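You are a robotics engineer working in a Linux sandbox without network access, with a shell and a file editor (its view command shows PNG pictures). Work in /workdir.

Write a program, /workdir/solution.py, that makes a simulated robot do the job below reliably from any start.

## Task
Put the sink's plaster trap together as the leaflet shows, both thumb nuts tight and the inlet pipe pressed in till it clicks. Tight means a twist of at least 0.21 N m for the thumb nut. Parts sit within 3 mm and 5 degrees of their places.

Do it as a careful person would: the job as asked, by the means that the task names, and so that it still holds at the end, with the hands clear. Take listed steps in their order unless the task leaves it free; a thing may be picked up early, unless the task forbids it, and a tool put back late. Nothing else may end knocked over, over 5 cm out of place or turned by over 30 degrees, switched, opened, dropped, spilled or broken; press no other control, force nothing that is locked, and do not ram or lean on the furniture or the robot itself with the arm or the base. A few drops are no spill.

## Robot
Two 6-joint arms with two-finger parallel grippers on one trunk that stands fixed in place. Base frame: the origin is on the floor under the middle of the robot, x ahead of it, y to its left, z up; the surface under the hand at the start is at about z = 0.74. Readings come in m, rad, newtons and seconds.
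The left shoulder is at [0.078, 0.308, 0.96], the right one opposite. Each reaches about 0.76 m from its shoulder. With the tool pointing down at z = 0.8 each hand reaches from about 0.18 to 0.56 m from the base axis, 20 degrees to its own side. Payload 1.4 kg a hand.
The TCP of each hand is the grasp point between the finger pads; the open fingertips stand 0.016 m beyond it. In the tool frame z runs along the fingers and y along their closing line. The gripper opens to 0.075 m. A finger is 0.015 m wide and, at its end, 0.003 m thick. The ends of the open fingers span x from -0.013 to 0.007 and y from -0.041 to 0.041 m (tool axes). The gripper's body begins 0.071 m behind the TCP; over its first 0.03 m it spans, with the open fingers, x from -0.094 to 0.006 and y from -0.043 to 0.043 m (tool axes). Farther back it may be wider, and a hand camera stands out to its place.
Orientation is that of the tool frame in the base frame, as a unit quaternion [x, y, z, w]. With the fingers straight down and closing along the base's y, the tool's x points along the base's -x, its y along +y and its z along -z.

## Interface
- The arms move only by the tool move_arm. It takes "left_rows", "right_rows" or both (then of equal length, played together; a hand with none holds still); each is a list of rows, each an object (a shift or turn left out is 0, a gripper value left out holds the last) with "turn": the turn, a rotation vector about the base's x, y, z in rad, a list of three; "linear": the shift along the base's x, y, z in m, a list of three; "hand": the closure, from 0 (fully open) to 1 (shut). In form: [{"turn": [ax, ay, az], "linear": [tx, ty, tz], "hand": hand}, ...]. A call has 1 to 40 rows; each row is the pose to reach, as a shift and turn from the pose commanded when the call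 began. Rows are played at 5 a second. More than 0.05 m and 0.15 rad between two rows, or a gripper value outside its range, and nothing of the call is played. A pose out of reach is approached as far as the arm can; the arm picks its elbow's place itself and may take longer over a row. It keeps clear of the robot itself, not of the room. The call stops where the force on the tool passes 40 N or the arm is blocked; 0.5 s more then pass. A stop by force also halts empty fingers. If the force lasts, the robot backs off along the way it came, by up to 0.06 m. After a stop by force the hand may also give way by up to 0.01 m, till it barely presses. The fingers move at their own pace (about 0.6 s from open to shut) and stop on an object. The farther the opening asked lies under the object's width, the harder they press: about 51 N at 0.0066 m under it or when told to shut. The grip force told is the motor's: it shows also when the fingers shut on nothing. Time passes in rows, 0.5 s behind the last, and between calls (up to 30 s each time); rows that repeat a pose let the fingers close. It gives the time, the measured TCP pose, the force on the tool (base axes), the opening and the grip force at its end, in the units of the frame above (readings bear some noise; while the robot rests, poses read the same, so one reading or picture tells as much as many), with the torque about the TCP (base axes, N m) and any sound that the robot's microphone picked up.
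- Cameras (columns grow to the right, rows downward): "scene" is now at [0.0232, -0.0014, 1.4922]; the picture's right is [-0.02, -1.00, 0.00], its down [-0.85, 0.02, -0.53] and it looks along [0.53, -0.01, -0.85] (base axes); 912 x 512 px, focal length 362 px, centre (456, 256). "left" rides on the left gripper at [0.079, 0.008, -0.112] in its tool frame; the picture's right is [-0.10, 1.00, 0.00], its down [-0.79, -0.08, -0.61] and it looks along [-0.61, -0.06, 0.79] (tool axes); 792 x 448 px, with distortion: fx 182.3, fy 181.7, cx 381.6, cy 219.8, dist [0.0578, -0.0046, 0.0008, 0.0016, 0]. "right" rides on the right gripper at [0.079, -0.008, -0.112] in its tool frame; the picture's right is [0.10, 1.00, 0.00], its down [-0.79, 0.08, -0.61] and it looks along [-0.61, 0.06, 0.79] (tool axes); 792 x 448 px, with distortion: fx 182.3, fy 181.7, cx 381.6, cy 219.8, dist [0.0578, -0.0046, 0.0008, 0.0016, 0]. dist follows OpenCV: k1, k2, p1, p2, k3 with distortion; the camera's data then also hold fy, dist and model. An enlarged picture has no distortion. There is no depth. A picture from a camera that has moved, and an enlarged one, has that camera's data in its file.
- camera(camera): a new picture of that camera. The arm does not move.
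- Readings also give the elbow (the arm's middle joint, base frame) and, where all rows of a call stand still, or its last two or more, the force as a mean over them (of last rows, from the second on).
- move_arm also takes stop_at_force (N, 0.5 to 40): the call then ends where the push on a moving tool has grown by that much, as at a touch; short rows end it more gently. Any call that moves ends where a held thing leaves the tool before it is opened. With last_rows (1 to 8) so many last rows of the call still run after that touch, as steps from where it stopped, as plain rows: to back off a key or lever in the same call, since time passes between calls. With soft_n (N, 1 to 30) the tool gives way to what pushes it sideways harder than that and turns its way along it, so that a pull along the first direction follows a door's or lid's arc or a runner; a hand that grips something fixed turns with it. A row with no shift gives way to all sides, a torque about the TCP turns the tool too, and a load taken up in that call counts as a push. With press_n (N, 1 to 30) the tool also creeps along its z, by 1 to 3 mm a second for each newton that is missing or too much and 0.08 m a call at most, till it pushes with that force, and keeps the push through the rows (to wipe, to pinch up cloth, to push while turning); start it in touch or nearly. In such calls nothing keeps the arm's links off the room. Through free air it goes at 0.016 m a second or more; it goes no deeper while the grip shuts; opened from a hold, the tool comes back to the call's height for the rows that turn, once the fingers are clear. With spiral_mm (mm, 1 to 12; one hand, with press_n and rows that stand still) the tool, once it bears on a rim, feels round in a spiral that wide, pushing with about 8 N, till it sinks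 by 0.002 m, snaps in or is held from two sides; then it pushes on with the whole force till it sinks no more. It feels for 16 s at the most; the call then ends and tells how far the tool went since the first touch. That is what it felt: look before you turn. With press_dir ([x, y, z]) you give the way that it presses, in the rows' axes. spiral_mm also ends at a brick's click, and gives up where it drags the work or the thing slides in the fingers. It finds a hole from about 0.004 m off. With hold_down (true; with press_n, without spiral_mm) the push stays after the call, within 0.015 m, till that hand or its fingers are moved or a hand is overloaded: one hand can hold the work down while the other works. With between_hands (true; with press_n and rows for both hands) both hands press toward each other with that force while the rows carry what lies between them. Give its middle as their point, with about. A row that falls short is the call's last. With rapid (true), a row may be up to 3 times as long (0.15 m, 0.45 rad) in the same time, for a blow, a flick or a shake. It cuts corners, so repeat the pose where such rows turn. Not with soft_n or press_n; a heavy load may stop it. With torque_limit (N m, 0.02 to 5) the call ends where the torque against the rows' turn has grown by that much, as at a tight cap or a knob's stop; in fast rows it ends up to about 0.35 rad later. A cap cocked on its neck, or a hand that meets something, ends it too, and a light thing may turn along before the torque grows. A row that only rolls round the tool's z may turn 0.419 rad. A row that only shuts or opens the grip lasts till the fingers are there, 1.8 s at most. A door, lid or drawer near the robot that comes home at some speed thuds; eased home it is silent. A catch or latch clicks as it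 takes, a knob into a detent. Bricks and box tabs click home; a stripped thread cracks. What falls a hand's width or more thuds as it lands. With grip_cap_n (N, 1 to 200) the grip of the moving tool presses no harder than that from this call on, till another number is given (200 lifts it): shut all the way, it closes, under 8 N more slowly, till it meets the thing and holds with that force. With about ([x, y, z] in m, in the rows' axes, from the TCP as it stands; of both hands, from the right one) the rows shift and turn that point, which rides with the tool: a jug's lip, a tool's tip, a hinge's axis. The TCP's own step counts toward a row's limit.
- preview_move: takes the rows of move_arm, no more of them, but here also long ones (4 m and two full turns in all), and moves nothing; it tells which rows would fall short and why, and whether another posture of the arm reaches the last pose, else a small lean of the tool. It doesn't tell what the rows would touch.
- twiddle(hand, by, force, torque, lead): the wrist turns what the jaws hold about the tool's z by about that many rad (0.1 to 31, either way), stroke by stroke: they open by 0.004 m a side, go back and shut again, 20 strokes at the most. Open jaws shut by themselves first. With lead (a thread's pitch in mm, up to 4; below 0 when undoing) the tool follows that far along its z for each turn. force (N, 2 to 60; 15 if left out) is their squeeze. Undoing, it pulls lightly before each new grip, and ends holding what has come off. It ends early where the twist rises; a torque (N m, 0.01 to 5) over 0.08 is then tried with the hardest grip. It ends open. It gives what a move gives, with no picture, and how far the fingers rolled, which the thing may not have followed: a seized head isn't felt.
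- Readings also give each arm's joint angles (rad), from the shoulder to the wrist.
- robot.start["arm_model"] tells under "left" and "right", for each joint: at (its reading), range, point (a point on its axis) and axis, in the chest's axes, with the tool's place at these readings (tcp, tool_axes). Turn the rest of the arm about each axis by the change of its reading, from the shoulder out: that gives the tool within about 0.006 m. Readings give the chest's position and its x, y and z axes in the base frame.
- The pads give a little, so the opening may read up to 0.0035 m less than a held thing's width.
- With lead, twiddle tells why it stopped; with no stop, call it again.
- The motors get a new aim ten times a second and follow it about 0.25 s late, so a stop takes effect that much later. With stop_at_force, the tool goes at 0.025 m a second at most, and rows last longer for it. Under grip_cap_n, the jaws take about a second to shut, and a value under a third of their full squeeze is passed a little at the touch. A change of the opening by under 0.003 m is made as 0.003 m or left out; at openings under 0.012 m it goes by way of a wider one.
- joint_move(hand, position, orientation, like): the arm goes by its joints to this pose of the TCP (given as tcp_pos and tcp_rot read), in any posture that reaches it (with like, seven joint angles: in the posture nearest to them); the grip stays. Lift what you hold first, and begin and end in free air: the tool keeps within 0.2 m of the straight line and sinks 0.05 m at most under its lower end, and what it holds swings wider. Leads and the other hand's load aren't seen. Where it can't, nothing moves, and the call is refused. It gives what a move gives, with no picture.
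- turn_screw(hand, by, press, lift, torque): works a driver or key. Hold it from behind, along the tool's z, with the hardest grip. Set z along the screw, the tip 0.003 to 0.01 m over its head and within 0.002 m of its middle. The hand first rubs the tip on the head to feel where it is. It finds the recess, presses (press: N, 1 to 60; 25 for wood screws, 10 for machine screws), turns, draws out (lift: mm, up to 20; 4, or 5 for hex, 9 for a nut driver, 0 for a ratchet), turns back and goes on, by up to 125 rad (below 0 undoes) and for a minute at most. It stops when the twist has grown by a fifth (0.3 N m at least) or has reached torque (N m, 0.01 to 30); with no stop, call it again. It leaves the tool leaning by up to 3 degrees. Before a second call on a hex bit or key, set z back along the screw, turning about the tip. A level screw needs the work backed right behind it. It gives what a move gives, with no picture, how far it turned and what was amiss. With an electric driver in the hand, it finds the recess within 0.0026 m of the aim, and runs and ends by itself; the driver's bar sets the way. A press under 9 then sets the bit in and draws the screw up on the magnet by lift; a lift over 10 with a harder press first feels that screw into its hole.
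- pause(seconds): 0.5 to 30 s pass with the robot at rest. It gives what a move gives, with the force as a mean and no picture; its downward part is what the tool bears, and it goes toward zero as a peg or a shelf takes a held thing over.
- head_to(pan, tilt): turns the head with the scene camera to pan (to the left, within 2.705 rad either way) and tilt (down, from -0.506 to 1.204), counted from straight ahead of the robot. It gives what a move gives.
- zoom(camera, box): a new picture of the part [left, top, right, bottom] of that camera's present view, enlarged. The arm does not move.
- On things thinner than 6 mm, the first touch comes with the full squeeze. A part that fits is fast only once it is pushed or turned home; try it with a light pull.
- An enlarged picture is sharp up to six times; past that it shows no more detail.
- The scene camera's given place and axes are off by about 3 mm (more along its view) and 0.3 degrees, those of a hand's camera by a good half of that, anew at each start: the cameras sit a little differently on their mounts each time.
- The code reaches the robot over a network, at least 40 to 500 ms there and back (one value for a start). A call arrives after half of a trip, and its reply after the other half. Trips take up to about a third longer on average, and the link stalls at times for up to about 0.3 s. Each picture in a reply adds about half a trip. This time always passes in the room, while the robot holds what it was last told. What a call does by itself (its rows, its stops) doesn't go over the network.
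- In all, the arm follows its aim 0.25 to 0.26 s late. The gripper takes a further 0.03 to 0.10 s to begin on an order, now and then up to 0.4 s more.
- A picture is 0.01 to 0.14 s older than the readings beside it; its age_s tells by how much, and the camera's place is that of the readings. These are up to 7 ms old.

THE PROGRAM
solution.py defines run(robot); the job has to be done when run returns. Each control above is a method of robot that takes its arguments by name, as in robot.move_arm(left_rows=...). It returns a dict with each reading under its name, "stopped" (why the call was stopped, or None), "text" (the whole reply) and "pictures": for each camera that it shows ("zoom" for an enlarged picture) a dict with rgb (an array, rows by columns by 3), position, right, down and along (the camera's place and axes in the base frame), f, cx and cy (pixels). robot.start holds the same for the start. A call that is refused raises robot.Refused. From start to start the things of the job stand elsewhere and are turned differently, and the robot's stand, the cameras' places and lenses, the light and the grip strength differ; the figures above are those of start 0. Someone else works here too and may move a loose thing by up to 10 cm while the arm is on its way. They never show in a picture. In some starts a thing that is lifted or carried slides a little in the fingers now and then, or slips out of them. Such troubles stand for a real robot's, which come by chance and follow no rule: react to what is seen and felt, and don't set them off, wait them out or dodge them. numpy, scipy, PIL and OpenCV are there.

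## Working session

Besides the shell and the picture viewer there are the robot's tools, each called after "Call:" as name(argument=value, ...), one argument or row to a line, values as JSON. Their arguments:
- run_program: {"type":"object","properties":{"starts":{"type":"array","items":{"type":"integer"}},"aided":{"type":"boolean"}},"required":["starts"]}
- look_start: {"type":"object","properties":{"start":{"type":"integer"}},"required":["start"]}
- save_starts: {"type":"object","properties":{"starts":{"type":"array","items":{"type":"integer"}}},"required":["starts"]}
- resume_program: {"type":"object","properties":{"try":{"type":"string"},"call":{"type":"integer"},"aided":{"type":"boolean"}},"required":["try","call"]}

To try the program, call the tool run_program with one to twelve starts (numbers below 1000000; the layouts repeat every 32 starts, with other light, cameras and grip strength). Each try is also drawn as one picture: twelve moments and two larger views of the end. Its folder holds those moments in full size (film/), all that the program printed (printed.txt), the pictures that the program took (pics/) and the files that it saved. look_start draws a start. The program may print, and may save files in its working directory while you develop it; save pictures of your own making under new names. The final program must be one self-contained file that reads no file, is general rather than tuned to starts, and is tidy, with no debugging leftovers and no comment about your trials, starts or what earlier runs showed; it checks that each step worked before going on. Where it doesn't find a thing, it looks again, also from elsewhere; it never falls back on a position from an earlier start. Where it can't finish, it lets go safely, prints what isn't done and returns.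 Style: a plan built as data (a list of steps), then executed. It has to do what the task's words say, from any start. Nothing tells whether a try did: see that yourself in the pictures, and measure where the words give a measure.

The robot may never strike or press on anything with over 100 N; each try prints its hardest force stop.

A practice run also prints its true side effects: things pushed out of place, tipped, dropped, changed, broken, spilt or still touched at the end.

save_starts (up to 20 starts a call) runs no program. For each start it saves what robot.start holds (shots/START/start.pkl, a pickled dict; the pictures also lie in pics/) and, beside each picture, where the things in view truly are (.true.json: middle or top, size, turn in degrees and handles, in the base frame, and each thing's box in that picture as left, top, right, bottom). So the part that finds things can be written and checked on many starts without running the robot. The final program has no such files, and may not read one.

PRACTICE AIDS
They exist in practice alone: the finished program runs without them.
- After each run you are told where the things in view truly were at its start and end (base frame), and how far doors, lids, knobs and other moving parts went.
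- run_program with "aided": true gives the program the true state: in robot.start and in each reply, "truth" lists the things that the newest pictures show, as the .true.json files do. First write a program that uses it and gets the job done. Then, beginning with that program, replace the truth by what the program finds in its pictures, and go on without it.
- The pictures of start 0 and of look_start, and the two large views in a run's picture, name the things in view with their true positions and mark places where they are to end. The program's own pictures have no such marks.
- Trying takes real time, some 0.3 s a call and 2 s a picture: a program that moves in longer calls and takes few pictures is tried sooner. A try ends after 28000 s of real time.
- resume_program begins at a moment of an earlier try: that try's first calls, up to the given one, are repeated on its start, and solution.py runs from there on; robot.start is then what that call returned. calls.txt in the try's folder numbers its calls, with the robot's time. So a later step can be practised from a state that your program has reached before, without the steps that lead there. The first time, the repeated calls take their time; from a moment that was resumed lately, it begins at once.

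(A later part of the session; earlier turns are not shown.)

```bash
cd /workdir; cat src/a_geometry.py src/b_shapes.py
```

```text
"""Assemble the plaster trap: weirs, strainer basket, lid, thumb nuts and inlet pipe.

Parts are found and measured by fitting their edges to the pictures. Every carry is planned
against a height map of the table, and every fit is aimed by looking at the held part and
its seat in the same pictures. Lengths are in metres unless a name or a docstring says mm.
"""
import re
from contextlib import suppress
from dataclasses import dataclass, field, replace
from functools import cache
from itertools import product

import cv2
import numpy as np
from scipy import ndimage
from scipy.spatial import distance
from scipy.spatial.transform import Rotation

MM = 0.001
DEG = np.pi / 180
TABLE = 0.74
X, Y, Z = np.eye(3)


class Trouble(Exception):
    """A step could not be carried out as planned."""


# ---------------------------------------------------------------- rigid motions

def pose(shift=(0, 0, 0), turn=(0, 0, 0)):
    """Homogeneous transform from a shift and a rotation vector."""
    T = np.eye(4)
    T[:3, :3] = cv2.Rodrigues(np.array(turn, float))[0]
    T[:3, 3] = shift
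    return T


def spin(axis, angle):
    """A turn about an axis through the origin, or a stack of them for an array of angles."""
    x, y, z = axis
    K = np.array([[0, -z, y, 0], [z, 0, -x, 0], [-y, x, 0, 0], [0, 0, 0, 0]])
    angle = np.asarray(angle, float)[..., None, None]
    return np.eye(4) + np.sin(angle) * K + (1 - np.cos(angle)) * (K @ K)


def from_axes(x, y, z, origin):
    T = np.eye(4)
    T[:3] = np.column_stack([x, y, z, origin])
    u, _, v = np.linalg.svd(T[:3, :3])
    T[:3, :3] = u @ v
    return T


def inv(T):
    return np.linalg.inv(T)


def twist(x):
    return pose(x[:3], x[3:])


def untwist(T):
    return np.r_[T[:3, 3], Rotation.from_matrix(T[:3, :3]).as_rotvec()]


def apply(T, points):
    """Transform points by one pose or by a stack of poses."""
    points = np.asarray(points, float)
    shift = T[..., None, :3, 3] if points.ndim > 1 else T[..., :3, 3]
    return points @ np.swapaxes(T[..., :3, :3], -1, -2) + shift


def shifted(T, by):
    T = T.copy()
    T[..., :3, 3] += by
    return T


def gap(A, B):
    """Distance and angle between two poses."""
    x = untwist(inv(A) @ B)
    return np.linalg.norm(x[:3]), np.linalg.norm(x[3:])


def between(A, B, share):
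    turn = Rotation.from_matrix(B[:3, :3] @ A[:3, :3].T).as_rotvec()
    T = pose(turn=turn * share) @ A
    T[:3, 3] = A[:3, 3] + share * (B[:3, 3] - A[:3, 3])
    return T


def yaw_of(T):
    return np.arctan2(T[..., 1, 0], T[..., 0, 0])


def tilt_of(T):
    return np.arccos(np.clip(T[..., 2, 2], -1, 1))


def on_table(x, y, yaw=0.0):
    return pose((x, y, TABLE), Z * yaw)


# ---------------------------------------------------------------- arm kinematics

BASE = np.array([0.06, -0.3, 0.96])
SHOULDER, UPPER_ARM, WRIST_LINK = 0.02, 0.264, 0.074
FOREARM, FOREARM_BEND = np.hypot(0.06, 0.245), np.arctan2(0.06, 0.245)
TCP_OFFSET = np.array([0.044, 0.0, 0.1663])
JOINT_MIN = np.array([-2.583, -1.536, 0.035, -1.536, 0.035, -2.059])
JOINT_MAX = np.array([3.019, 2.059, 3.054, 1.536, 3.107, 2.059])
MIRROR = np.diag([1.0, -1.0, 1.0, 1.0])
SIDES = ("left", "right")


def links(side, q):
    """Poses of the shoulder, elbow, wrist and tool for six joint angles, or for rows of them."""
    q = np.transpose(q)
    shoulder = shifted(spin(Z, q[0]), BASE) @ shifted(spin(Y, q[1]), X * SHOULDER)
    elbow = shoulder @ shifted(spin(Y, q[2]), Z * UPPER_ARM)
    wrist = elbow @ shifted(spin(Y, q[3]), (-0.06, 0, 0.245))
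    tool = wrist @ shifted(spin(X, q[4] - np.pi / 2), Z * WRIST_LINK) @ spin(Z, q[5]) @ pose(TCP_OFFSET)
    frames = np.array([shoulder, elbow, wrist, tool])
    return MIRROR @ frames @ MIRROR if side == "left" else frames


def forward(side, q):
    return links(side, q)[3]


def inverse(side, T):
    """Joint angles for a tool pose (or a stack of them) and the length of reach to spare."""
    if side == "left":
        T = MIRROR @ T @ MIRROR
    R = T[..., :3, :3]
    centre = T[..., :3, 3] - R @ TCP_OFFSET - BASE
    heading = np.arctan2(centre[..., 1], centre[..., 0])
    c, s = np.cos(heading), np.sin(heading)
    across = c[..., None] * R[..., 1, :] - s[..., None] * R[..., 0, :]
    pitch = np.arctan2(c * R[..., 0, 2] + s * R[..., 1, 2], R[..., 2, 2])
    pitch = np.where(pitch < -1, pitch + 2 * np.pi, pitch)
    out = np.hypot(centre[..., 0], centre[..., 1]) - SHOULDER - WRIST_LINK * np.sin(pitch)
    up = centre[..., 2] - WRIST_LINK * np.cos(pitch)
    reach = np.hypot(out, up)
    bend = np.arccos(np.clip(
        (reach ** 2 - UPPER_ARM ** 2 - FOREARM ** 2) / (2 * UPPER_ARM * FOREARM), -1, 1))
    shoulder = np.arctan2(out, up) - np.arctan2(
        FOREARM * np.sin(bend), UPPER_ARM + FOREARM * np.cos(bend))
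    elbow = bend + FOREARM_BEND
    q = np.stack([heading, shoulder, elbow, pitch - shoulder - elbow,
                  np.arccos(np.clip(across[..., 2], -1, 1)),
                  np.arctan2(across[..., 0], across[..., 1])], -1)
    return q, UPPER_ARM + FOREARM - reach
# ---------------------------------------------------------------- shapes

ROUND = 24


class Shape:
    """Solids, which hide and obstruct things, and edges, which show in pictures. Built in mm."""

    def __init__(self, step=4, middle=(0, 0, 0), symmetry=1):
        self.step, self.middle = step * MM, np.array(middle) * MM
        self.symmetry = symmetry
        self.boxes, self.tubes, self.lines, self.circles = [], [], [], []
        self.marks = {}
        self.clouds = {}

    def turn_between(self, A, B):
        """The angle between two poses, leaving out turns that make no difference to the shape."""
        if self.symmetry == ROUND:
            return tilt_of(inv(A) @ B)
        return min(gap(A @ spin(Z, 2 * np.pi * k / self.symmetry), B)[1] for k in range(self.symmetry))

    def line(self, a, b):
        self.lines.append((np.array(a) * MM, np.array(b) * MM))

    def outline(self, *corners):
        for a, b in zip(corners, corners[1:] + corners[:1]):
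            self.line(a, b)

    def wire(self, x, y, z):
        for i, j in product((0, 1), repeat=2):
            self.line((x[0], y[i], z[j]), (x[1], y[i], z[j]))
            self.line((x[i], y[0], z[j]), (x[i], y[1], z[j]))
            self.line((x[i], y[j], z[0]), (x[i], y[j], z[1]))

    def box(self, x, y, z, edges=True):
        self.boxes.append(np.sort([x, y, z], 1).T * MM)
        if edges:
            self.wire(x, y, z)

    def circle(self, centre, axis, radius):
        self.circles.append((np.array(centre) * MM, axis, radius * MM))

    def tube(self, foot, axis, length, radius, bore=0.0, rims=(0, 1), mouths=()):
        """A cylinder; rims and mouths name the ends whose outer and inner circles show."""
        self.tubes.append((np.array(foot) * MM, axis, length * MM, radius * MM, bore * MM))
        for ends, r in ((rims, radius), (mouths, bore)):
            for end in ends:
                self.circle(foot + np.eye(3)[axis] * length * end, axis, r)

    def mark(self, colour, points):
        """Points at which a picture should show the given colour class."""
        self.marks[colour] = np.array(list(points), float) * MM

    def edges(self, eye, step):
        """Points along the edges and outlines that can be seen from eye, with their directions."""
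        lines = list(self.lines)
        for foot, axis, length, radius, _ in self.tubes:
            along = np.eye(3)[axis]
            out = (eye - foot) * (1 - along)
            ratio = min(radius / np.linalg.norm(out), 0.999)
            out /= np.linalg.norm(out)
            for side in (-1, 1):
                p = foot + radius * (out * ratio + side * np.cross(along, out) * np.sqrt(1 - ratio ** 2))
                lines.append((p, p + along * length))
        a, b = np.array(lines).transpose(1, 0, 2)
        length = np.linalg.norm(b - a, axis=1)
        count = np.rint(length / step).astype(int)
        which = np.repeat(np.arange(len(a)), count)
        share = (np.arange(len(which)) - (np.cumsum(count) - count)[which] + 0.5) / count[which]
        points = [a[which] + share[:, None] * (b - a)[which]]
        directions = [((b - a) / length[:, None])[which]]
        for centre, axis, radius in self.circles:
            angle = np.linspace(0, 2 * np.pi, max(8, int(2 * np.pi * radius / step)), endpoint=False)
            radial = np.roll(np.stack([0 * angle, np.cos(angle), np.sin(angle)], 1), axis, 1)
            points.append(centre + radius * radial)
            directions.append(np.cross(np.eye(3)[axis], radial))
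        points, directions = np.vstack(points), np.vstack(directions)
        shown = ~self.hides(points, eye)
        return points[shown], directions[shown]

    def hides(self, points, eye):
        """Which of the points the solids hide from eye."""
        ray = eye - points
        far = np.linalg.norm(ray, axis=1)
        ray /= far[:, None]
        ray[np.abs(ray) < 1e-9] = 1e-9
        hidden = np.zeros(len(points), bool)
        if self.boxes:
            a, b = (np.array(self.boxes).transpose(1, 0, 2)[:, :, None] - points) / ray
            inside = (np.minimum(np.maximum(a, b).min(2), far) - np.maximum(np.minimum(a, b).max(2), 0))
            hidden |= (inside > 0.3 * MM).any(0)
        for foot, axis, length, radius, bore in self.tubes:
            p, flat = points - foot, 1 - np.eye(3)[axis]
            a, b = -p[:, axis] / ray[:, axis], (length - p[:, axis]) / ray[:, axis]
            A, B, C = ray ** 2 @ flat, (ray * p) @ flat, p ** 2 @ flat
            root = np.sqrt(np.maximum(B * B - A * (C - (radius - 0.1 * MM) ** 2), 0))
            enter = np.maximum(np.maximum(np.minimum(a, b), (-B - root) / A), 0)
            leave = np.minimum(np.minimum(np.maximum(a, b), (-B + root) / A), far)
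            widest = np.maximum(A * enter ** 2 + 2 * B * enter, A * leave ** 2 + 2 * B * leave) + C
            hidden |= (leave - enter > 0.3 * MM) & (widest > (bore + 0.1 * MM) ** 2)
        return hidden

    def cloud(self, step):
        """Points all over the surface of the solids."""
        if step not in self.clouds:
            def spread(a, b):
                return np.linspace(a, b, int(np.ceil(abs(b - a) / step)) + 1)
            points = []
            for low, high in self.boxes:
                grid = np.array(list(product(*map(spread, low, high))))
                points.append(grid[((grid == low) | (grid == high)).any(1)])
            for foot, axis, length, radius, bore in self.tubes:
                for r in spread(bore, radius):
                    angle = np.linspace(0, 2 * np.pi, max(8, int(2 * np.pi * r / step)), endpoint=False)
                    for h in spread(0, length):
                        ring = np.stack([h + 0 * angle, r * np.cos(angle), r * np.sin(angle)], 1)
                        points.append(foot + np.roll(ring, axis, 1))
            self.clouds[step] = np.vstack(points)
        return self.clouds[step]


def ring_of(radius, z, count=8, x=0):
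    return [(x + radius * np.cos(a), radius * np.sin(a), z)
            for a in np.arange(count) * 2 * np.pi / count]


SLOTS = {"blue": -28, "yellow": 13, "green": 54}
WEIR_HEIGHTS = {"blue": 76, "yellow": 66, "green": 56}
RACK_SLOTS = (-40, 0, 40)
FLOOR, RIM, STUD_TOP, STUD_Y, INLET_X, RACK_FLOOR = 4, 84, 104, 64, -62, 6
LID_THICKNESS, COLLAR_TOP, NUT_HEIGHT = 4, 20, 16


def tank_shape():
    """Origin under the middle of the body, x towards the outlet."""
    s = Shape(5, (0, 0, 60))
    s.wire((-96.7, 96.7), (-51.7, 51.7), (0.3, 83.6))
    s.wire((-93.1, 93.1), (-48.1, 48.1), (FLOOR, 83.6))
    s.box((-96.7, 96.7), (-51.7, 51.7), (0.3, FLOOR), edges=False)
    for side in (-1, 1):
        s.box((side * 93.1, side * 96.7), (-51.7, 51.7), (0.3, 83.6), edges=False)
        s.box((-96.7, 96.7), (side * 48.1, side * 51.7), (0.3, 83.6), edges=False)
        s.box((-13.6, 13.6), (side * 51.7, side * 75.5), (72.5, 83.5))
        s.tube((0, side * STUD_Y, 83.5), 2, STUD_TOP - 83.5, 2.3, rims=(1,))
        for slot, face in product(SLOTS.values(), (-1, 1)):
            s.box((slot + 3 * face, slot + 7.1 * face), (side * 42.2, side * 48.1), (FLOOR, 76.3))
    s.tube((INLET_X, 0, FLOOR), 2, 9.4, 25.1, 21.5, rims=(1,), mouths=(1,))
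    s.tube((96.7, 0, 52), 0, 12.2, 19.8)
    s.tube((108.9, 0, 52), 0, 15, 16, 12.6, mouths=(1,))
    s.outline((-48, -51.7, 25), (48, -51.7, 25), (48, -51.7, 45), (-48, -51.7, 45))
    s.mark("dark", product((-75, -45, -10, 30, 75), (-28, 0, 28), (RIM,)))
    return s


def weir_shape(colour):
    """Origin under the middle, x across the plate."""
    height = WEIR_HEIGHTS[colour]
    s = Shape(3, (0, 0, height / 2), 2)
    s.box((-2.5, 2.5), (-47, 47), (0, height))
    s.mark(colour, product((0,), (-40, -20, 0, 20, 40), (height - 1, height - 10, height - 25)))
    return s


def rack_shape():
    s = Shape(4, (0, 0, 10), 2)
    for x in ((-56, -43.1), (-36.9, -3.1), (3.1, 36.9), (43.1, 56)):
        s.box(x, (-35.5, 35.5), (0, 21))
    return s


def basket_shape():
    s = Shape(2.5, (0, 0, 38), ROUND)
    s.tube((0, 0, 0), 2, 63, 21, rims=(0,))
    s.tube((0, 0, 63), 2, 13, 24, 18, mouths=(1,))
    s.mark("red", ring_of(21, 75, 12))
    return s


def lid_shape():
    """Origin under the middle, with the axes of the tank that it closes."""
    s = Shape(4, (0, 0, 8))
    s.box((-97, 97), (-52, 52), (0, LID_THICKNESS))
    for side in (-1, 1):
        s.box((-14, 14), (side * 52, side * 76), (0, LID_THICKNESS))
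        s.circle((0, side * STUD_Y, LID_THICKNESS), 2, 3.8)
    s.box((-23, 43), (-6.2, 6.2), (LID_THICKNESS, 25.7))
    s.tube((INLET_X, 0, LID_THICKNESS), 2, COLLAR_TOP - LID_THICKNESS, 20.4, 16.5, mouths=(0, 1))
    s.mark("dark", [(x, 0, 16) for x in (-15, 0, 15, 35)] + ring_of(18.5, 14, 4, INLET_X)
           + list(product((-8, 8), (-66, 66), (LID_THICKNESS,))))
    s.mark("pale", product((-80, -35, 35, 80), (-40, 40), (LID_THICKNESS,)))
    return s


def nut_shape():
    s = Shape(1.5, (0, 0, NUT_HEIGHT / 2), ROUND)
    s.tube((0, 0, 0), 2, 4, 8, 3.3, rims=())
    s.tube((0, 0, 4), 2, NUT_HEIGHT - 4, 14, 3.3, mouths=(1,))
    s.mark("dark", ring_of(9, 10) + [(0, 0, 10)])
    return s


def pipe_shape():
    """Origin in the middle of the narrow end, z towards the wide end."""
    s = Shape(2.5, (0, 0, 29), ROUND)
    s.tube((0, 0, 0), 2, 40, 16, 13.4, mouths=(0,))
    s.tube((0, 0, 40), 2, 18, 21, 17.5, mouths=(1,))
    s.mark("pale", ring_of(8, 22, 4) + ring_of(8, 34, 4))
    return s


LEAFLET_LEAN = 28.5 * DEG


def leaflet_shape():
    """Origin in the middle of the lower edge, x along it, z up the leaning board."""
    s = Shape(12, (0, 0, 150))
    s.box((-210, 210), (0, 45), (0, 298), edges=False)
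    s.outline((-210, 0, 0), (210, 0, 0), (210, 0, 298), (-210, 0, 298))
    for x in (-201, -101, 0, 101, 201):
        s.line((x, 0, 8), (x, 0, 270))
    for z in (8, 140, 270):
        s.line((-201, 0, z), (201, 0, z))
    s.mark("pale", product((-190, -110, -90, -10, 10, 90, 110, 190), (0,), (16, 148)))
    return s


FINGER_STATIONS = ((16, -10, 5, 3), (6, -14, 7, 4), (-8, -26, 7, 8), (-25, -44, 7, 15),
                   (-42, -64, 7, 22), (-60, -92, 7, 28))


@cache
def hand_shape(opening, with_camera):
    """The gripper at an opening in mm, as blocks in the tool frame."""
    s, half = Shape(), opening / 2
    for side in (-1, 1):
        for (z1, *_), (z0, back, front, thick) in zip(FINGER_STATIONS, FINGER_STATIONS[1:]):
            s.box((back, front), (side * (half - 0.5), side * (half + thick)), (z0, z1 + 1), False)
    s.box((-94, 10), (-half - 30, half + 30), (-75, -58), False)
    s.box((-94, 10), (-45, 45), (-101, -75), False)
    s.box((-78, -10), (-34, 34), (-275, -101), False)
    if with_camera:
        s.box((-10, 75), (-14, 14), (-136, -116), False)
        s.box((62, 101), (-24, 24), (-146, -110), False)
    return s


def link_shape(x, z):
    s = Shape()
    s.box(x, (-36, 36), z, False)
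    return s


LINK_SHAPES = (link_shape((-36, 36), (0, 300)), link_shape((-90, 30), (-30, 260)),
               link_shape((-36, 36), (-30, 100)))


@cache
def finger_points(opening):
    """Points on the fingers at an opening in mm, close enough to feel out narrow gaps."""
    stations = np.array(FINGER_STATIONS, float)[::-1]
    points = []
    for z in (16, 10, 3, -5, -14, -24, -35, -47):
        back, front, thick = (np.interp(z, stations[:, 0], column) for column in stations.T[1:])
        for x in np.linspace(back, front, int((front - back) / 8) + 2):
            points += [(x, side * (opening / 2 + out), z) for side in (-1, 1) for out in (0, thick)]
    return np.array(points) * MM


@cache
def palm_points(opening):
    points = hand_shape(opening, True).cloud(22 * MM)
    return points[points[:, 2] < -55 * MM]
```

```bash
cd /workdir; cat src/c_vision.py src/d_belief.py src/e_arm.py
```

```text
# ---------------------------------------------------------------- pictures

DIRECTIONS = 8
COLOURS = ("dark", "pale", "red", "green", "blue", "yellow")


def ramp(value, low, high):
    return np.clip((value - low) / (high - low), 0, 1)


def edge_strength(slope, brightness):
    """How surely a slope of brightness per pixel is an edge, from 0 to 1."""
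    contrast = (slope / (0.012 * brightness + 1.2)) ** 2
    return contrast / (contrast + 2) * (contrast > 0.5)


def widen(image, radius, rows=True):
    size = 2 * int(round(radius)) + 1
    kernel = cv2.getStructuringElement(cv2.MORPH_ELLIPSE, (size, size)) if rows else np.ones((1, size))
    return cv2.blur(cv2.dilate(image, kernel), kernel.shape[::-1])


class View:
    """One picture without distortion, with the pose that its camera reported."""

    def __init__(self, camera, picture):
        self.camera = camera
        self.reported = from_axes(*(picture[key] for key in ("right", "down", "along", "position")))
        self.focal = picture["f"]
        self.centre = np.array([picture["cx"], picture["cy"]]) - 0.5
        self.rgb = cv2.GaussianBlur(np.asarray(picture["rgb"], np.float32), (0, 0), 0.8)
        self.size = np.array(self.rgb.shape[1::-1])

    def pixels(self, C, points):
        """Where points show that are given in a frame with the pose C before the camera."""
        p = apply(C, points)
        return p[..., :2] / np.maximum(p[..., 2:], 0.01) * self.focal + self.centre

    def shows(self, pixels, margin=4):
        return ((pixels > margin) & (pixels < self.size - 1 - margin)).all(-1)

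    def outline(self, shape, C, step):
        """Visible edge points of a shape, their pixels and the edges' normals in the picture."""
        points, directions = shape.edges(inv(C)[:3, 3], step)
        pixels = self.pixels(C, points)
        along = self.pixels(C, points + directions * 1e-4) - pixels
        normals = along[:, ::-1] * (-1, 1) / (np.linalg.norm(along, axis=1)[:, None] + 1e-12)
        return points, pixels, normals

    def edges_across(self, pixels, normals, reach):
        """Offsets and strengths of the edges on a line across each of the pixels."""
        steps = np.arange(-reach - 2, reach + 3)
        line = pixels[:, None] + normals[:, None] * steps[:, None]
        profile = 0
        for aside in (-2, 0, 2):
            spots = (line + normals[:, None, ::-1] * (-aside, aside)).astype(np.float32)
            profile += cv2.remap(self.rgb, spots, None, cv2.INTER_LINEAR,
                                 borderMode=cv2.BORDER_REPLICATE) / 3
        change = profile[:, 2:] - profile[:, :-2]
        slope = np.sqrt(np.einsum("ijk,ijk->ij", change, change) / 12)
        before, here, after = slope[:, :-2], slope[:, 1:-1], slope[:, 2:]
        peak = (here >= before) & (here > after)
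        offsets = steps[2:-2] + peak * 0.5 * (before - after) / np.minimum(before - 2 * here + after, -1e-6)
        return offsets, (peak * edge_strength(here, profile[:, 2:-2, 1])).astype(np.float32)

    def balanced(self):
        """The picture relative to the colour of the table, which is its commonest light one."""
        sample = self.rgb[::8, ::8].reshape(-1, 3)
        order = np.argsort(sample.min(1))
        return self.rgb / np.median(sample[order[len(order) * 6 // 10:len(order) * 9 // 10]], 0)

    def colours(self):
        """How well each pixel belongs to each of the colour classes."""
        r, g, b = self.balanced().transpose(2, 0, 1)
        light = (r + g + b) / 3 + 0.05
        return np.array([1 - ramp(light, 0.45, 0.7), ramp(light, 0.55, 0.8),
                         ramp((r - np.maximum(g, b)) / light, 0.25, 0.6),
                         ramp((g - np.maximum(r, b)) / light, 0.1, 0.3),
                         ramp((b - np.maximum(r, g)) / light, 0.2, 0.5),
                         ramp((np.minimum(r, g) - b) / light, 0.35, 0.7)], np.float32)

    def slopes(self):
        """Edge strength and the direction of the edge's normal at each pixel."""
        dx, dy = (cv2.Sobel(self.rgb, cv2.CV_32F, *order, scale=1 / 8) for order in ((1, 0), (0, 1)))
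        xx, yy, xy = (np.einsum("ijk,ijk->ij", a, b) / 3 for a, b in ((dx, dx), (dy, dy), (dx, dy)))
        return edge_strength(np.sqrt(xx + yy), self.rgb[..., 1]), np.arctan2(2 * xy, xx - yy) / 2


# ---------------------------------------------------------------- fitting a shape to a picture

@dataclass
class Fit:
    """A pose before the camera, what the edges tell about it, and how well they bear it out."""
    C: np.ndarray
    information: np.ndarray
    pull: np.ndarray
    support: float
    shown: float


def edge_model(view, shape, C, hidden):
    """The edge points in view, and how their pixels move across the edges with a twist of C."""
    points, pixels, normals = view.outline(shape, C, shape.step)
    p = apply(C, points)
    keep = view.shows(pixels) & (p[:, 2] > 0.03) & ~hidden(p)
    points, pixels, normals, p = points[keep], pixels[keep], normals[keep], p[keep]
    scale = view.focal / p[:, 2:]
    across = scale * np.c_[normals, -(normals * p[:, :2]).sum(1) / p[:, 2]] @ C[:3, :3]
    blur = np.hypot(0.7, 0.15 * MM * scale)
    return pixels, normals, np.c_[across, np.cross(points, across)], blur, keep.mean()


def best_twist(view, pixels, normals, jacobian, blur, root):
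    """Annealed random search for the twist, of covariance root @ root.T, that meets most edges."""
    rng = np.random.default_rng(0)
    some = rng.permutation(len(pixels))[:220]
    moves = (jacobian[some] @ root).astype(np.float32)
    spread = np.linalg.norm(moves, axis=1).mean()
    reach = int(min(170, 3 * spread + 5))
    strengths = view.edges_across(pixels[some], normals[some], reach)[1]
    starts = np.arange(len(some)) * (2 * reach + 1)
    guesses = np.vstack([np.zeros(6), rng.normal(size=(int(min(4000, 300 * spread)), 6))])
    finest = max(blur.mean(), 1)
    width = max(spread / 5, finest)
    while True:
        spots = np.clip(guesses.astype(np.float32) @ moves.T + (reach + 0.5), 0, 2 * reach).astype(np.int32)
        met = widen(strengths, width, rows=False).ravel()[spots + starts].mean(1)
        best = guesses[np.argsort(0.006 * (guesses ** 2).sum(1) - met)[:50]]
        if width <= finest:
            return root @ best[0]
        width = max(width / 1.5, finest)
        scatter = np.linalg.cholesky(inv(moves.T @ moves / len(some) / width ** 2 + np.eye(6)))
        guesses = np.vstack([best, np.repeat(best, 30, 0) + rng.normal(size=(1500, 6)) @ scatter.T * 0.7])


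def fit_edges(view, shape, expected, covariance, hidden):
    """Fit a shape that is expected at a pose before the camera; None where too little shows."""
    root = np.linalg.cholesky(covariance + 1e-12 * np.eye(6))
    prior, C = inv(root @ root.T), expected
    for share in (1.0, 0.25, 0, 0):
        pixels, normals, jacobian, blur, shown = edge_model(view, shape, C, hidden)
        if len(pixels) < 20:
            return None
        if share:
            C = C @ twist(best_twist(view, pixels, normals, jacobian, blur, root * share))
            continue
        offsets, strengths = view.edges_across(pixels, normals, int(6 * blur.mean() + 6))
        x, away, rows = np.zeros(6), untwist(inv(expected) @ C), np.arange(len(pixels))
        for slack in (2.0, 1.5, 1.2, 1.0, 1.0):
            weights = strengths * np.exp(-0.5 * ((offsets - (jacobian @ x)[:, None]) / (slack * blur)) ** 2)
            nearest = weights.argmax(1)
            weight, offset = weights[rows, nearest], offsets[rows, nearest]
            trust = weight / (0.6 * blur[:, 0]) ** 2 * min(1, 20 / (weight.sum() + 1e-9))
            information = (jacobian.T * trust) @ jacobian
            x = np.linalg.solve(information + 0.1 * prior, (jacobian.T * trust) @ offset - 0.1 * prior @ away)
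        C = C @ twist(x)
    chance = (strengths.mean(1) * 2.5 * blur[:, 0]).mean()
    pull = (jacobian.T * trust) @ (offset - jacobian @ x)
    return Fit(C, information, pull, weight.mean() - 0.5 * chance, shown)


# ---------------------------------------------------------------- searching the table

class Search:
    """Looks for shapes on the table by sliding their colours and edges over one picture."""

    PAD = 160

    def __init__(self, view, camera_pose, region, cell=3 * MM):
        self.view, self.C, self.region, self.cell = view, inv(camera_pose), region, cell
        middle = np.append(np.mean(region, 0), TABLE)
        radius = max(1, 0.7 * cell * view.focal / apply(self.C, middle)[2])
        strength, normal = view.slopes()
        layers = [widen(strength * np.cos(normal - k * np.pi / DIRECTIONS) ** 8, radius)
                  for k in range(DIRECTIONS)]
        layers = list(layers - 0.7 * np.mean(layers, 0)) + [widen(c, radius / 2) for c in view.colours()]
        self.layers = np.pad(np.array(layers, np.float32), ((0, 0), (self.PAD,) * 2, (self.PAD,) * 2))

    def index(self, pixels, layer=0):
        column, row = np.rint(pixels).astype(np.int32).T
        return (layer * self.layers.shape[1] + row) * self.layers.shape[2] + column

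    def score(self, cells, template):
        return self.layers.take(cells[:, None] + template, mode="clip").mean(1)

    def candidates(self, shape, rests, count, tile=0.09):
        """The likeliest poses, best first; rests are the poses it can have at the table's origin."""
        grid = np.arange(-tile / 2, tile / 2, self.cell)
        shifts = np.array(list(product(grid, grid, [0])))
        corners = [np.arange(low + tile / 2, high + tile / 2, tile) for low, high in zip(*self.region)]
        found = []
        for x, y in product(*corners):
            middle = apply(rests[0], shape.middle) * Z + (x, y, TABLE)
            pixels = self.view.pixels(self.C, middle + shifts)
            shown = np.flatnonzero(self.view.shows(pixels))
            cells, anchor = self.index(pixels[shown] + self.PAD), self.view.pixels(self.C, middle)
            for T in shifted(rests, (x, y, TABLE)) if len(shown) else ():
                tint = np.min([self.score(cells, self.index(
                    self.view.pixels(self.C @ T, points) - anchor, DIRECTIONS + COLOURS.index(colour)))
                    for colour, points in shape.marks.items()], 0)
                likely = np.flatnonzero(tint > 0.55)
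                if len(likely):
                    _, pixels, normals = self.view.outline(shape, self.C @ T, 2.5 * shape.step)
                    layer = np.rint(np.arctan2(*normals.T[::-1]) / np.pi * DIRECTIONS).astype(int) % DIRECTIONS
                    score = self.score(cells[likely], self.index(pixels - anchor, layer)) * tint[likely]
                    for best in np.argsort(-score)[:1]:
                        found.append((score[best], shifted(T, shifts[shown[likely[best]]])))
        found.sort(key=lambda item: -item[0])
        chosen = []
        for score, T in found:
            if len(chosen) < count and all(
                    np.linalg.norm(apply(T, shape.middle) - apply(U, shape.middle)) > 0.02
                    or (shape.turn_between(T, U) > 40 * DEG) for _, U in chosen):
                chosen.append((score, T))
        return chosen
# ---------------------------------------------------------------- what is known

def spread(shift, turn):
    """Standard deviations of a twist, from mm and degrees."""
    return np.r_[np.ones(3) * shift * MM, np.ones(3) * turn * DEG]


class Belief:
    """One Gaussian over blocks of six errors each: of cameras, of joints and of the parts' poses."""

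    def __init__(self):
        self.slices, self.mean, self.covariance = {}, np.zeros(0), np.zeros((0, 0))

    def __getitem__(self, name):
        return self.mean[self.slices[name]]

    def forget(self, name, deviations, keep=0.0):
        """Let a block fall back, wholly or in part, to zero with the given deviations."""
        if name not in self.slices:
            self.slices[name] = slice(len(self.mean), len(self.mean) + 6)
            self.mean, self.covariance = np.pad(self.mean, (0, 6)), np.pad(self.covariance, (0, 6))
        block = self.slices[name]
        self.mean[block] *= keep
        self.covariance[block] *= keep
        self.covariance[:, block] *= keep
        self.doubt(name, deviations * np.sqrt(1 - keep ** 2))

    def doubt(self, name, deviations):
        block = self.slices[name]
        self.covariance[block, block] += np.diag(np.square(deviations))

    def jacobian(self, predict, names):
        """How the pose that predict() returns is twisted by the errors of the named blocks."""
        back, H = inv(predict()), np.zeros((6, len(self.mean)))
        for name, k in product(names, range(6)):
            i = self.slices[name].start + k
            self.mean[i] += 1e-6
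            D = (back @ predict()) / 1e-6
            self.mean[i] -= 1e-6
            H[:, i] = D[0, 3], D[1, 3], D[2, 3], D[2, 1], D[0, 2], D[1, 0]
        return H

    def uncertainty(self, predict, names):
        H = self.jacobian(predict, names)
        return H @ self.covariance @ H.T

    def learn(self, predict, names, fit):
        """Iterated Kalman update with a fit of the pose that predict() returns."""
        before = self.mean.copy()
        for _ in range(3):
            H = self.jacobian(predict, names)
            gain = self.covariance @ H.T @ inv(fit.information @ H @ self.covariance @ H.T + np.eye(6))
            miss = H @ (self.mean - before) - untwist(inv(fit.C) @ predict())
            self.mean = before + gain @ (fit.information @ miss + fit.pull)
        self.covariance -= gain @ fit.information @ H @ self.covariance
        self.covariance = (self.covariance + self.covariance.T) / 2


class Part:
    """A thing with a pose on the table (parent None), in a hand or on another part."""

    def __init__(self, belief, name, shape, rests):
        self.belief, self.name, self.shape, self.rests = belief, name, shape, rests
        self.parent = self.local = self.pivot = None

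    def put(self, T, deviations, parent=None, pivot=None):
        """Start anew from a pose; its errors are along the parent's axes and about the pivot."""
        self.parent = parent
        self.local = T if parent is None else inv(parent.pose()) @ T
        self.pivot = apply(self.local, self.shape.middle) if pivot is None else pivot
        self.belief.forget(self.name, deviations)

    def lose(self):
        self.parent = self.local = None

    def root(self):
        """The part on which this one sits, or else itself."""
        return self.parent if isinstance(self.parent, Part) else self

    def known(self):
        return self.root().local is not None

    def relative(self):
        error = self.belief[self.name]
        return pose(self.pivot + error[:3], error[3:]) @ shifted(self.local, -self.pivot)

    def pose(self):
        return self.relative() if self.parent is None else self.parent.pose() @ self.relative()

    def middle(self):
        return apply(self.pose(), self.shape.middle)

    def blocks(self):
        return [self.name] + ([] if self.parent is None else self.parent.blocks())
# ---------------------------------------------------------------- arms

FULL_OPENING = 0.075
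STIFFNESS = np.array([80.0, 80.0, 80.0, 10.0, 10.0, 10.0])
FRICTION = np.array([0.18, 0.75, 0.55, 0.3, 0.28, 0.33]) * DEG
SHAKE = np.array([0.5, 1.5, -1.2, 0.8, 0.6, 0.7]) * DEG
PLAY = np.full(6, 0.2 * DEG)
PARK = np.array([-0.9, -0.2, 1.75, 1.42, np.pi / 2, 0.0])


def tucked(q):
    """The parking posture, turned to where the arm points at q."""
    return np.r_[q[0], PARK[1:]]


class Arm:
    """One arm. Joint angles are true ones: the readings plus the offsets that the cameras found."""

    def __init__(self, world, side):
        self.world, self.side, self.belief = world, side, world.belief
        self.belief.forget(side + " joints", np.full(6, 2 * DEG))
        self.belief.forget(side + " play", PLAY)
        self.belief.forget(side + " camera", spread(2, 0.25))
        self.read_joints = np.zeros(6)
        self.read(world.robot.start)
        self.lead = np.stack([np.zeros(6), FRICTION], 1)
        self.lead_covariance = np.tile(np.diag([0.1, 0.04]) * DEG ** 2, (6, 1, 1))
        self.resume()
        self.held = None

    def read(self, reply):
        self.reported = pose(reply[self.side + "_tcp_pos"],
                             Rotation.from_quat(reply[self.side + "_tcp_rot"]).as_rotvec())
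        self.opening = reply[self.side + "_grip_width"]
        joints = inverse(self.side, self.reported)[0]
        moved = np.linalg.norm(joints - self.read_joints)
        if moved > 0.006:
            self.belief.forget(self.side + " play", PLAY, 0.9 * np.exp(-moved / 0.5))
        self.read_joints = joints

    def offsets(self):
        return self.belief[self.side + " joints"] + self.belief[self.side + " play"]

    def joints(self):
        return self.read_joints + self.offsets()

    def links(self, q):
        return twist(self.belief["base"]) @ links(self.side, q)

    def pose(self):
        return self.links(self.joints())[3]

    def target(self):
        """The tool's pose that was last aimed at."""
        return self.links(self.aim + self.offsets())[3]

    def roll(self):
        """The last joint's angle in degrees, clockwise as seen from behind the tool."""
        return self.joints()[5] / DEG * (1 if self.side == "right" else -1)

    def blocks(self):
        return ["base", self.side + " joints", self.side + " play"]

    def reach(self, T):
        """Joint angles for tool poses, the reach to spare and the room left to the joints' ends."""
        q, spare = inverse(self.side, inv(twist(self.belief["base"])) @ T)
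        read = q - self.offsets()
        return q, spare, np.minimum(read - JOINT_MIN, JOINT_MAX - read).min(-1)

    def solve(self, T):
        q, spare, room = self.reach(T)
        if spare < 1 * MM or room < 0.01:
            raise Trouble(f"the {self.side} arm does not reach the place")
        return q

    def resume(self):
        """Go on from where the arm is, after the robot has changed its own command."""
        self.commanded, self.aim, self.heading = self.reported, self.read_joints, np.zeros(6)
        self.lead[:, 0] = 0
        self.lead_covariance[:, 0, 0] += (0.5 * DEG) ** 2

    def play(self, poses, opening=None, **options):
        """Send poses, as the robot reads them, in as many rows and calls as they need."""
        rows = [self.commanded]
        for T in poses:
            last = rows[-1]
            count = int(max(np.divide(gap(last, T), (0.045, 0.14)))) + 1
            rows += [between(last, T, (k + 1) / count) for k in range(count)]
        hand = {} if opening is None else {"hand": float(np.clip(1 - opening / FULL_OPENING, 0, 1))}
        for first in range(1, len(rows), 40):
            batch, start = rows[first:first + 40], self.commanded
            turns = Rotation.from_matrix(np.array(batch)[:, :3, :3] @ start[:3, :3].T).as_rotvec()
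            reply = self.world.call("move_arm", **options, **{self.side + "_rows": [
                {"linear": (T - start)[:3, 3].tolist(), "turn": turn.tolist(), **hand}
                for T, turn in zip(batch, turns)]})
            self.commanded = batch[-1]
            if "out of reach" in reply["text"]:
                reply["stopped"] = reply["stopped"] or "out of reach"
            if reply["stopped"]:
                self.resume()
                break
        return reply

    def grip(self, opening, **options):
        return self.play([self.commanded], opening, **options)

    def command(self, aim, heading):
        q = aim + self.lead[:, 0] + self.lead[:, 1] * heading
        return forward(self.side, np.clip(q, JOINT_MIN + 0.015, JOINT_MAX - 0.015))

    def behind(self):
        return inverse(self.side, self.commanded)[0] - self.read_joints

    def learn_lead(self, joints):
        """Correct the sag and the friction of some joints from how far they stayed behind."""
        behind = self.behind()
        for j in np.flatnonzero(joints):
            h = np.array([1, self.heading[j]])
            P = self.lead_covariance[j] + np.diag([0.08, 0.04]) ** 2 * DEG ** 2
            gain = P @ h / (h @ P @ h + (0.2 * DEG) ** 2)
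            self.lead[j] += gain * np.clip(behind[j] - h @ self.lead[j], -DEG, DEG)
            self.lead_covariance[j] = P - np.outer(gain, h @ P)
        self.lead[:, 0] = np.clip(self.lead[:, 0], -2.5 * DEG, 2.5 * DEG)
        self.lead[:, 1] = np.clip(self.lead[:, 1], 0.4 * FRICTION, 2 * FRICTION)

    def follow(self, path, free=True, strains=0.0, **options):
        """Pass through joint angles, one a row, leading each joint by what friction holds it back."""
        poses, before, path = [], self.read_joints, np.array(path) - self.offsets()
        for aim, strained in zip(path, path + strains):
            self.heading = np.clip(self.heading + (aim - self.aim) / (0.15 * DEG), -1, 1)
            self.aim = aim
            poses.append(self.command(strained, self.heading))
        reply = self.play(poses, **options)
        if free:
            if reply["stopped"] or np.abs(self.aim - self.read_joints).max() > 3.5 * DEG:
                raise Trouble(f"the {self.side} arm was held up on its way")
            self.learn_lead((np.abs(self.heading) == 1) & (np.abs(self.aim - before) > DEG))
        return reply

    def go(self, waypoints, **options):
        """Move through joint angles, easing into each of them."""
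        path = [self.aim + self.offsets()]
        for q in waypoints:
            start = path[-1]
            travel = np.divide(gap(forward(self.side, start), forward(self.side, q)), (0.04, 0.13))
            path += [start + (q - start) * share for share in eased(max(*travel, np.abs(q - start).max() / 0.13))]
        return self.follow(path[1:], **options)

    def slide(self, T, pace=0.015, **options):
        """Move the tool in a straight line to T, by at most pace a row."""
        start = self.target()
        shares = eased(max(np.divide(gap(start, T), (pace, 5 * pace))))
        return self.follow([self.solve(between(start, T, share)) for share in shares], **options)

    def strain(self, q, point):
        """How far the joints give for each newton with which the tool bears down on a point."""
        T, moved = self.links(q)[3], self.links(q + 1e-6 * np.eye(6))[3]
        return (point[2] - apply(moved @ inv(T), point)[:, 2]) / 1e-6 / STIFFNESS

    def bear(self, poses, forces, point):
        """Pass through poses while bearing straight down on a point with the given forces."""
        path = [self.solve(T) for T in poses]
        strains = np.array([self.strain(q, point) for q in path]) * np.reshape(forces, (-1, 1))
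        return self.follow(path, False, strains)

    def shake(self, poses, strength):
        """Pass through poses with the joints shaken to and fro, so that friction cannot hold them off."""
        rows = []
        for k, T in enumerate(poses):
            self.aim = self.solve(T) - self.offsets()
            rows.append(self.command(self.aim + SHAKE * strength * (-1) ** k, 0))
        self.heading = np.zeros(6)
        return self.play(rows + [self.command(self.aim, 0)])

    def roll_torque(self, reply):
        """The torque against a clockwise roll: the mean of its reading and of what the last joint's lag tells."""
        lag = abs(self.behind()[5] - self.lead[5, 0]) - FRICTION[5]
        return (reply[self.side + "_torque"][2] + STIFFNESS[5] * lag) / 2


def eased(steps):
    """Shares of a move that begins and ends slowly, and is no faster than one of so many even steps."""
    share = np.linspace(0, 1, int(1.5 * steps) + 3)[1:]
    return share ** 2 * (3 - 2 * share)
```

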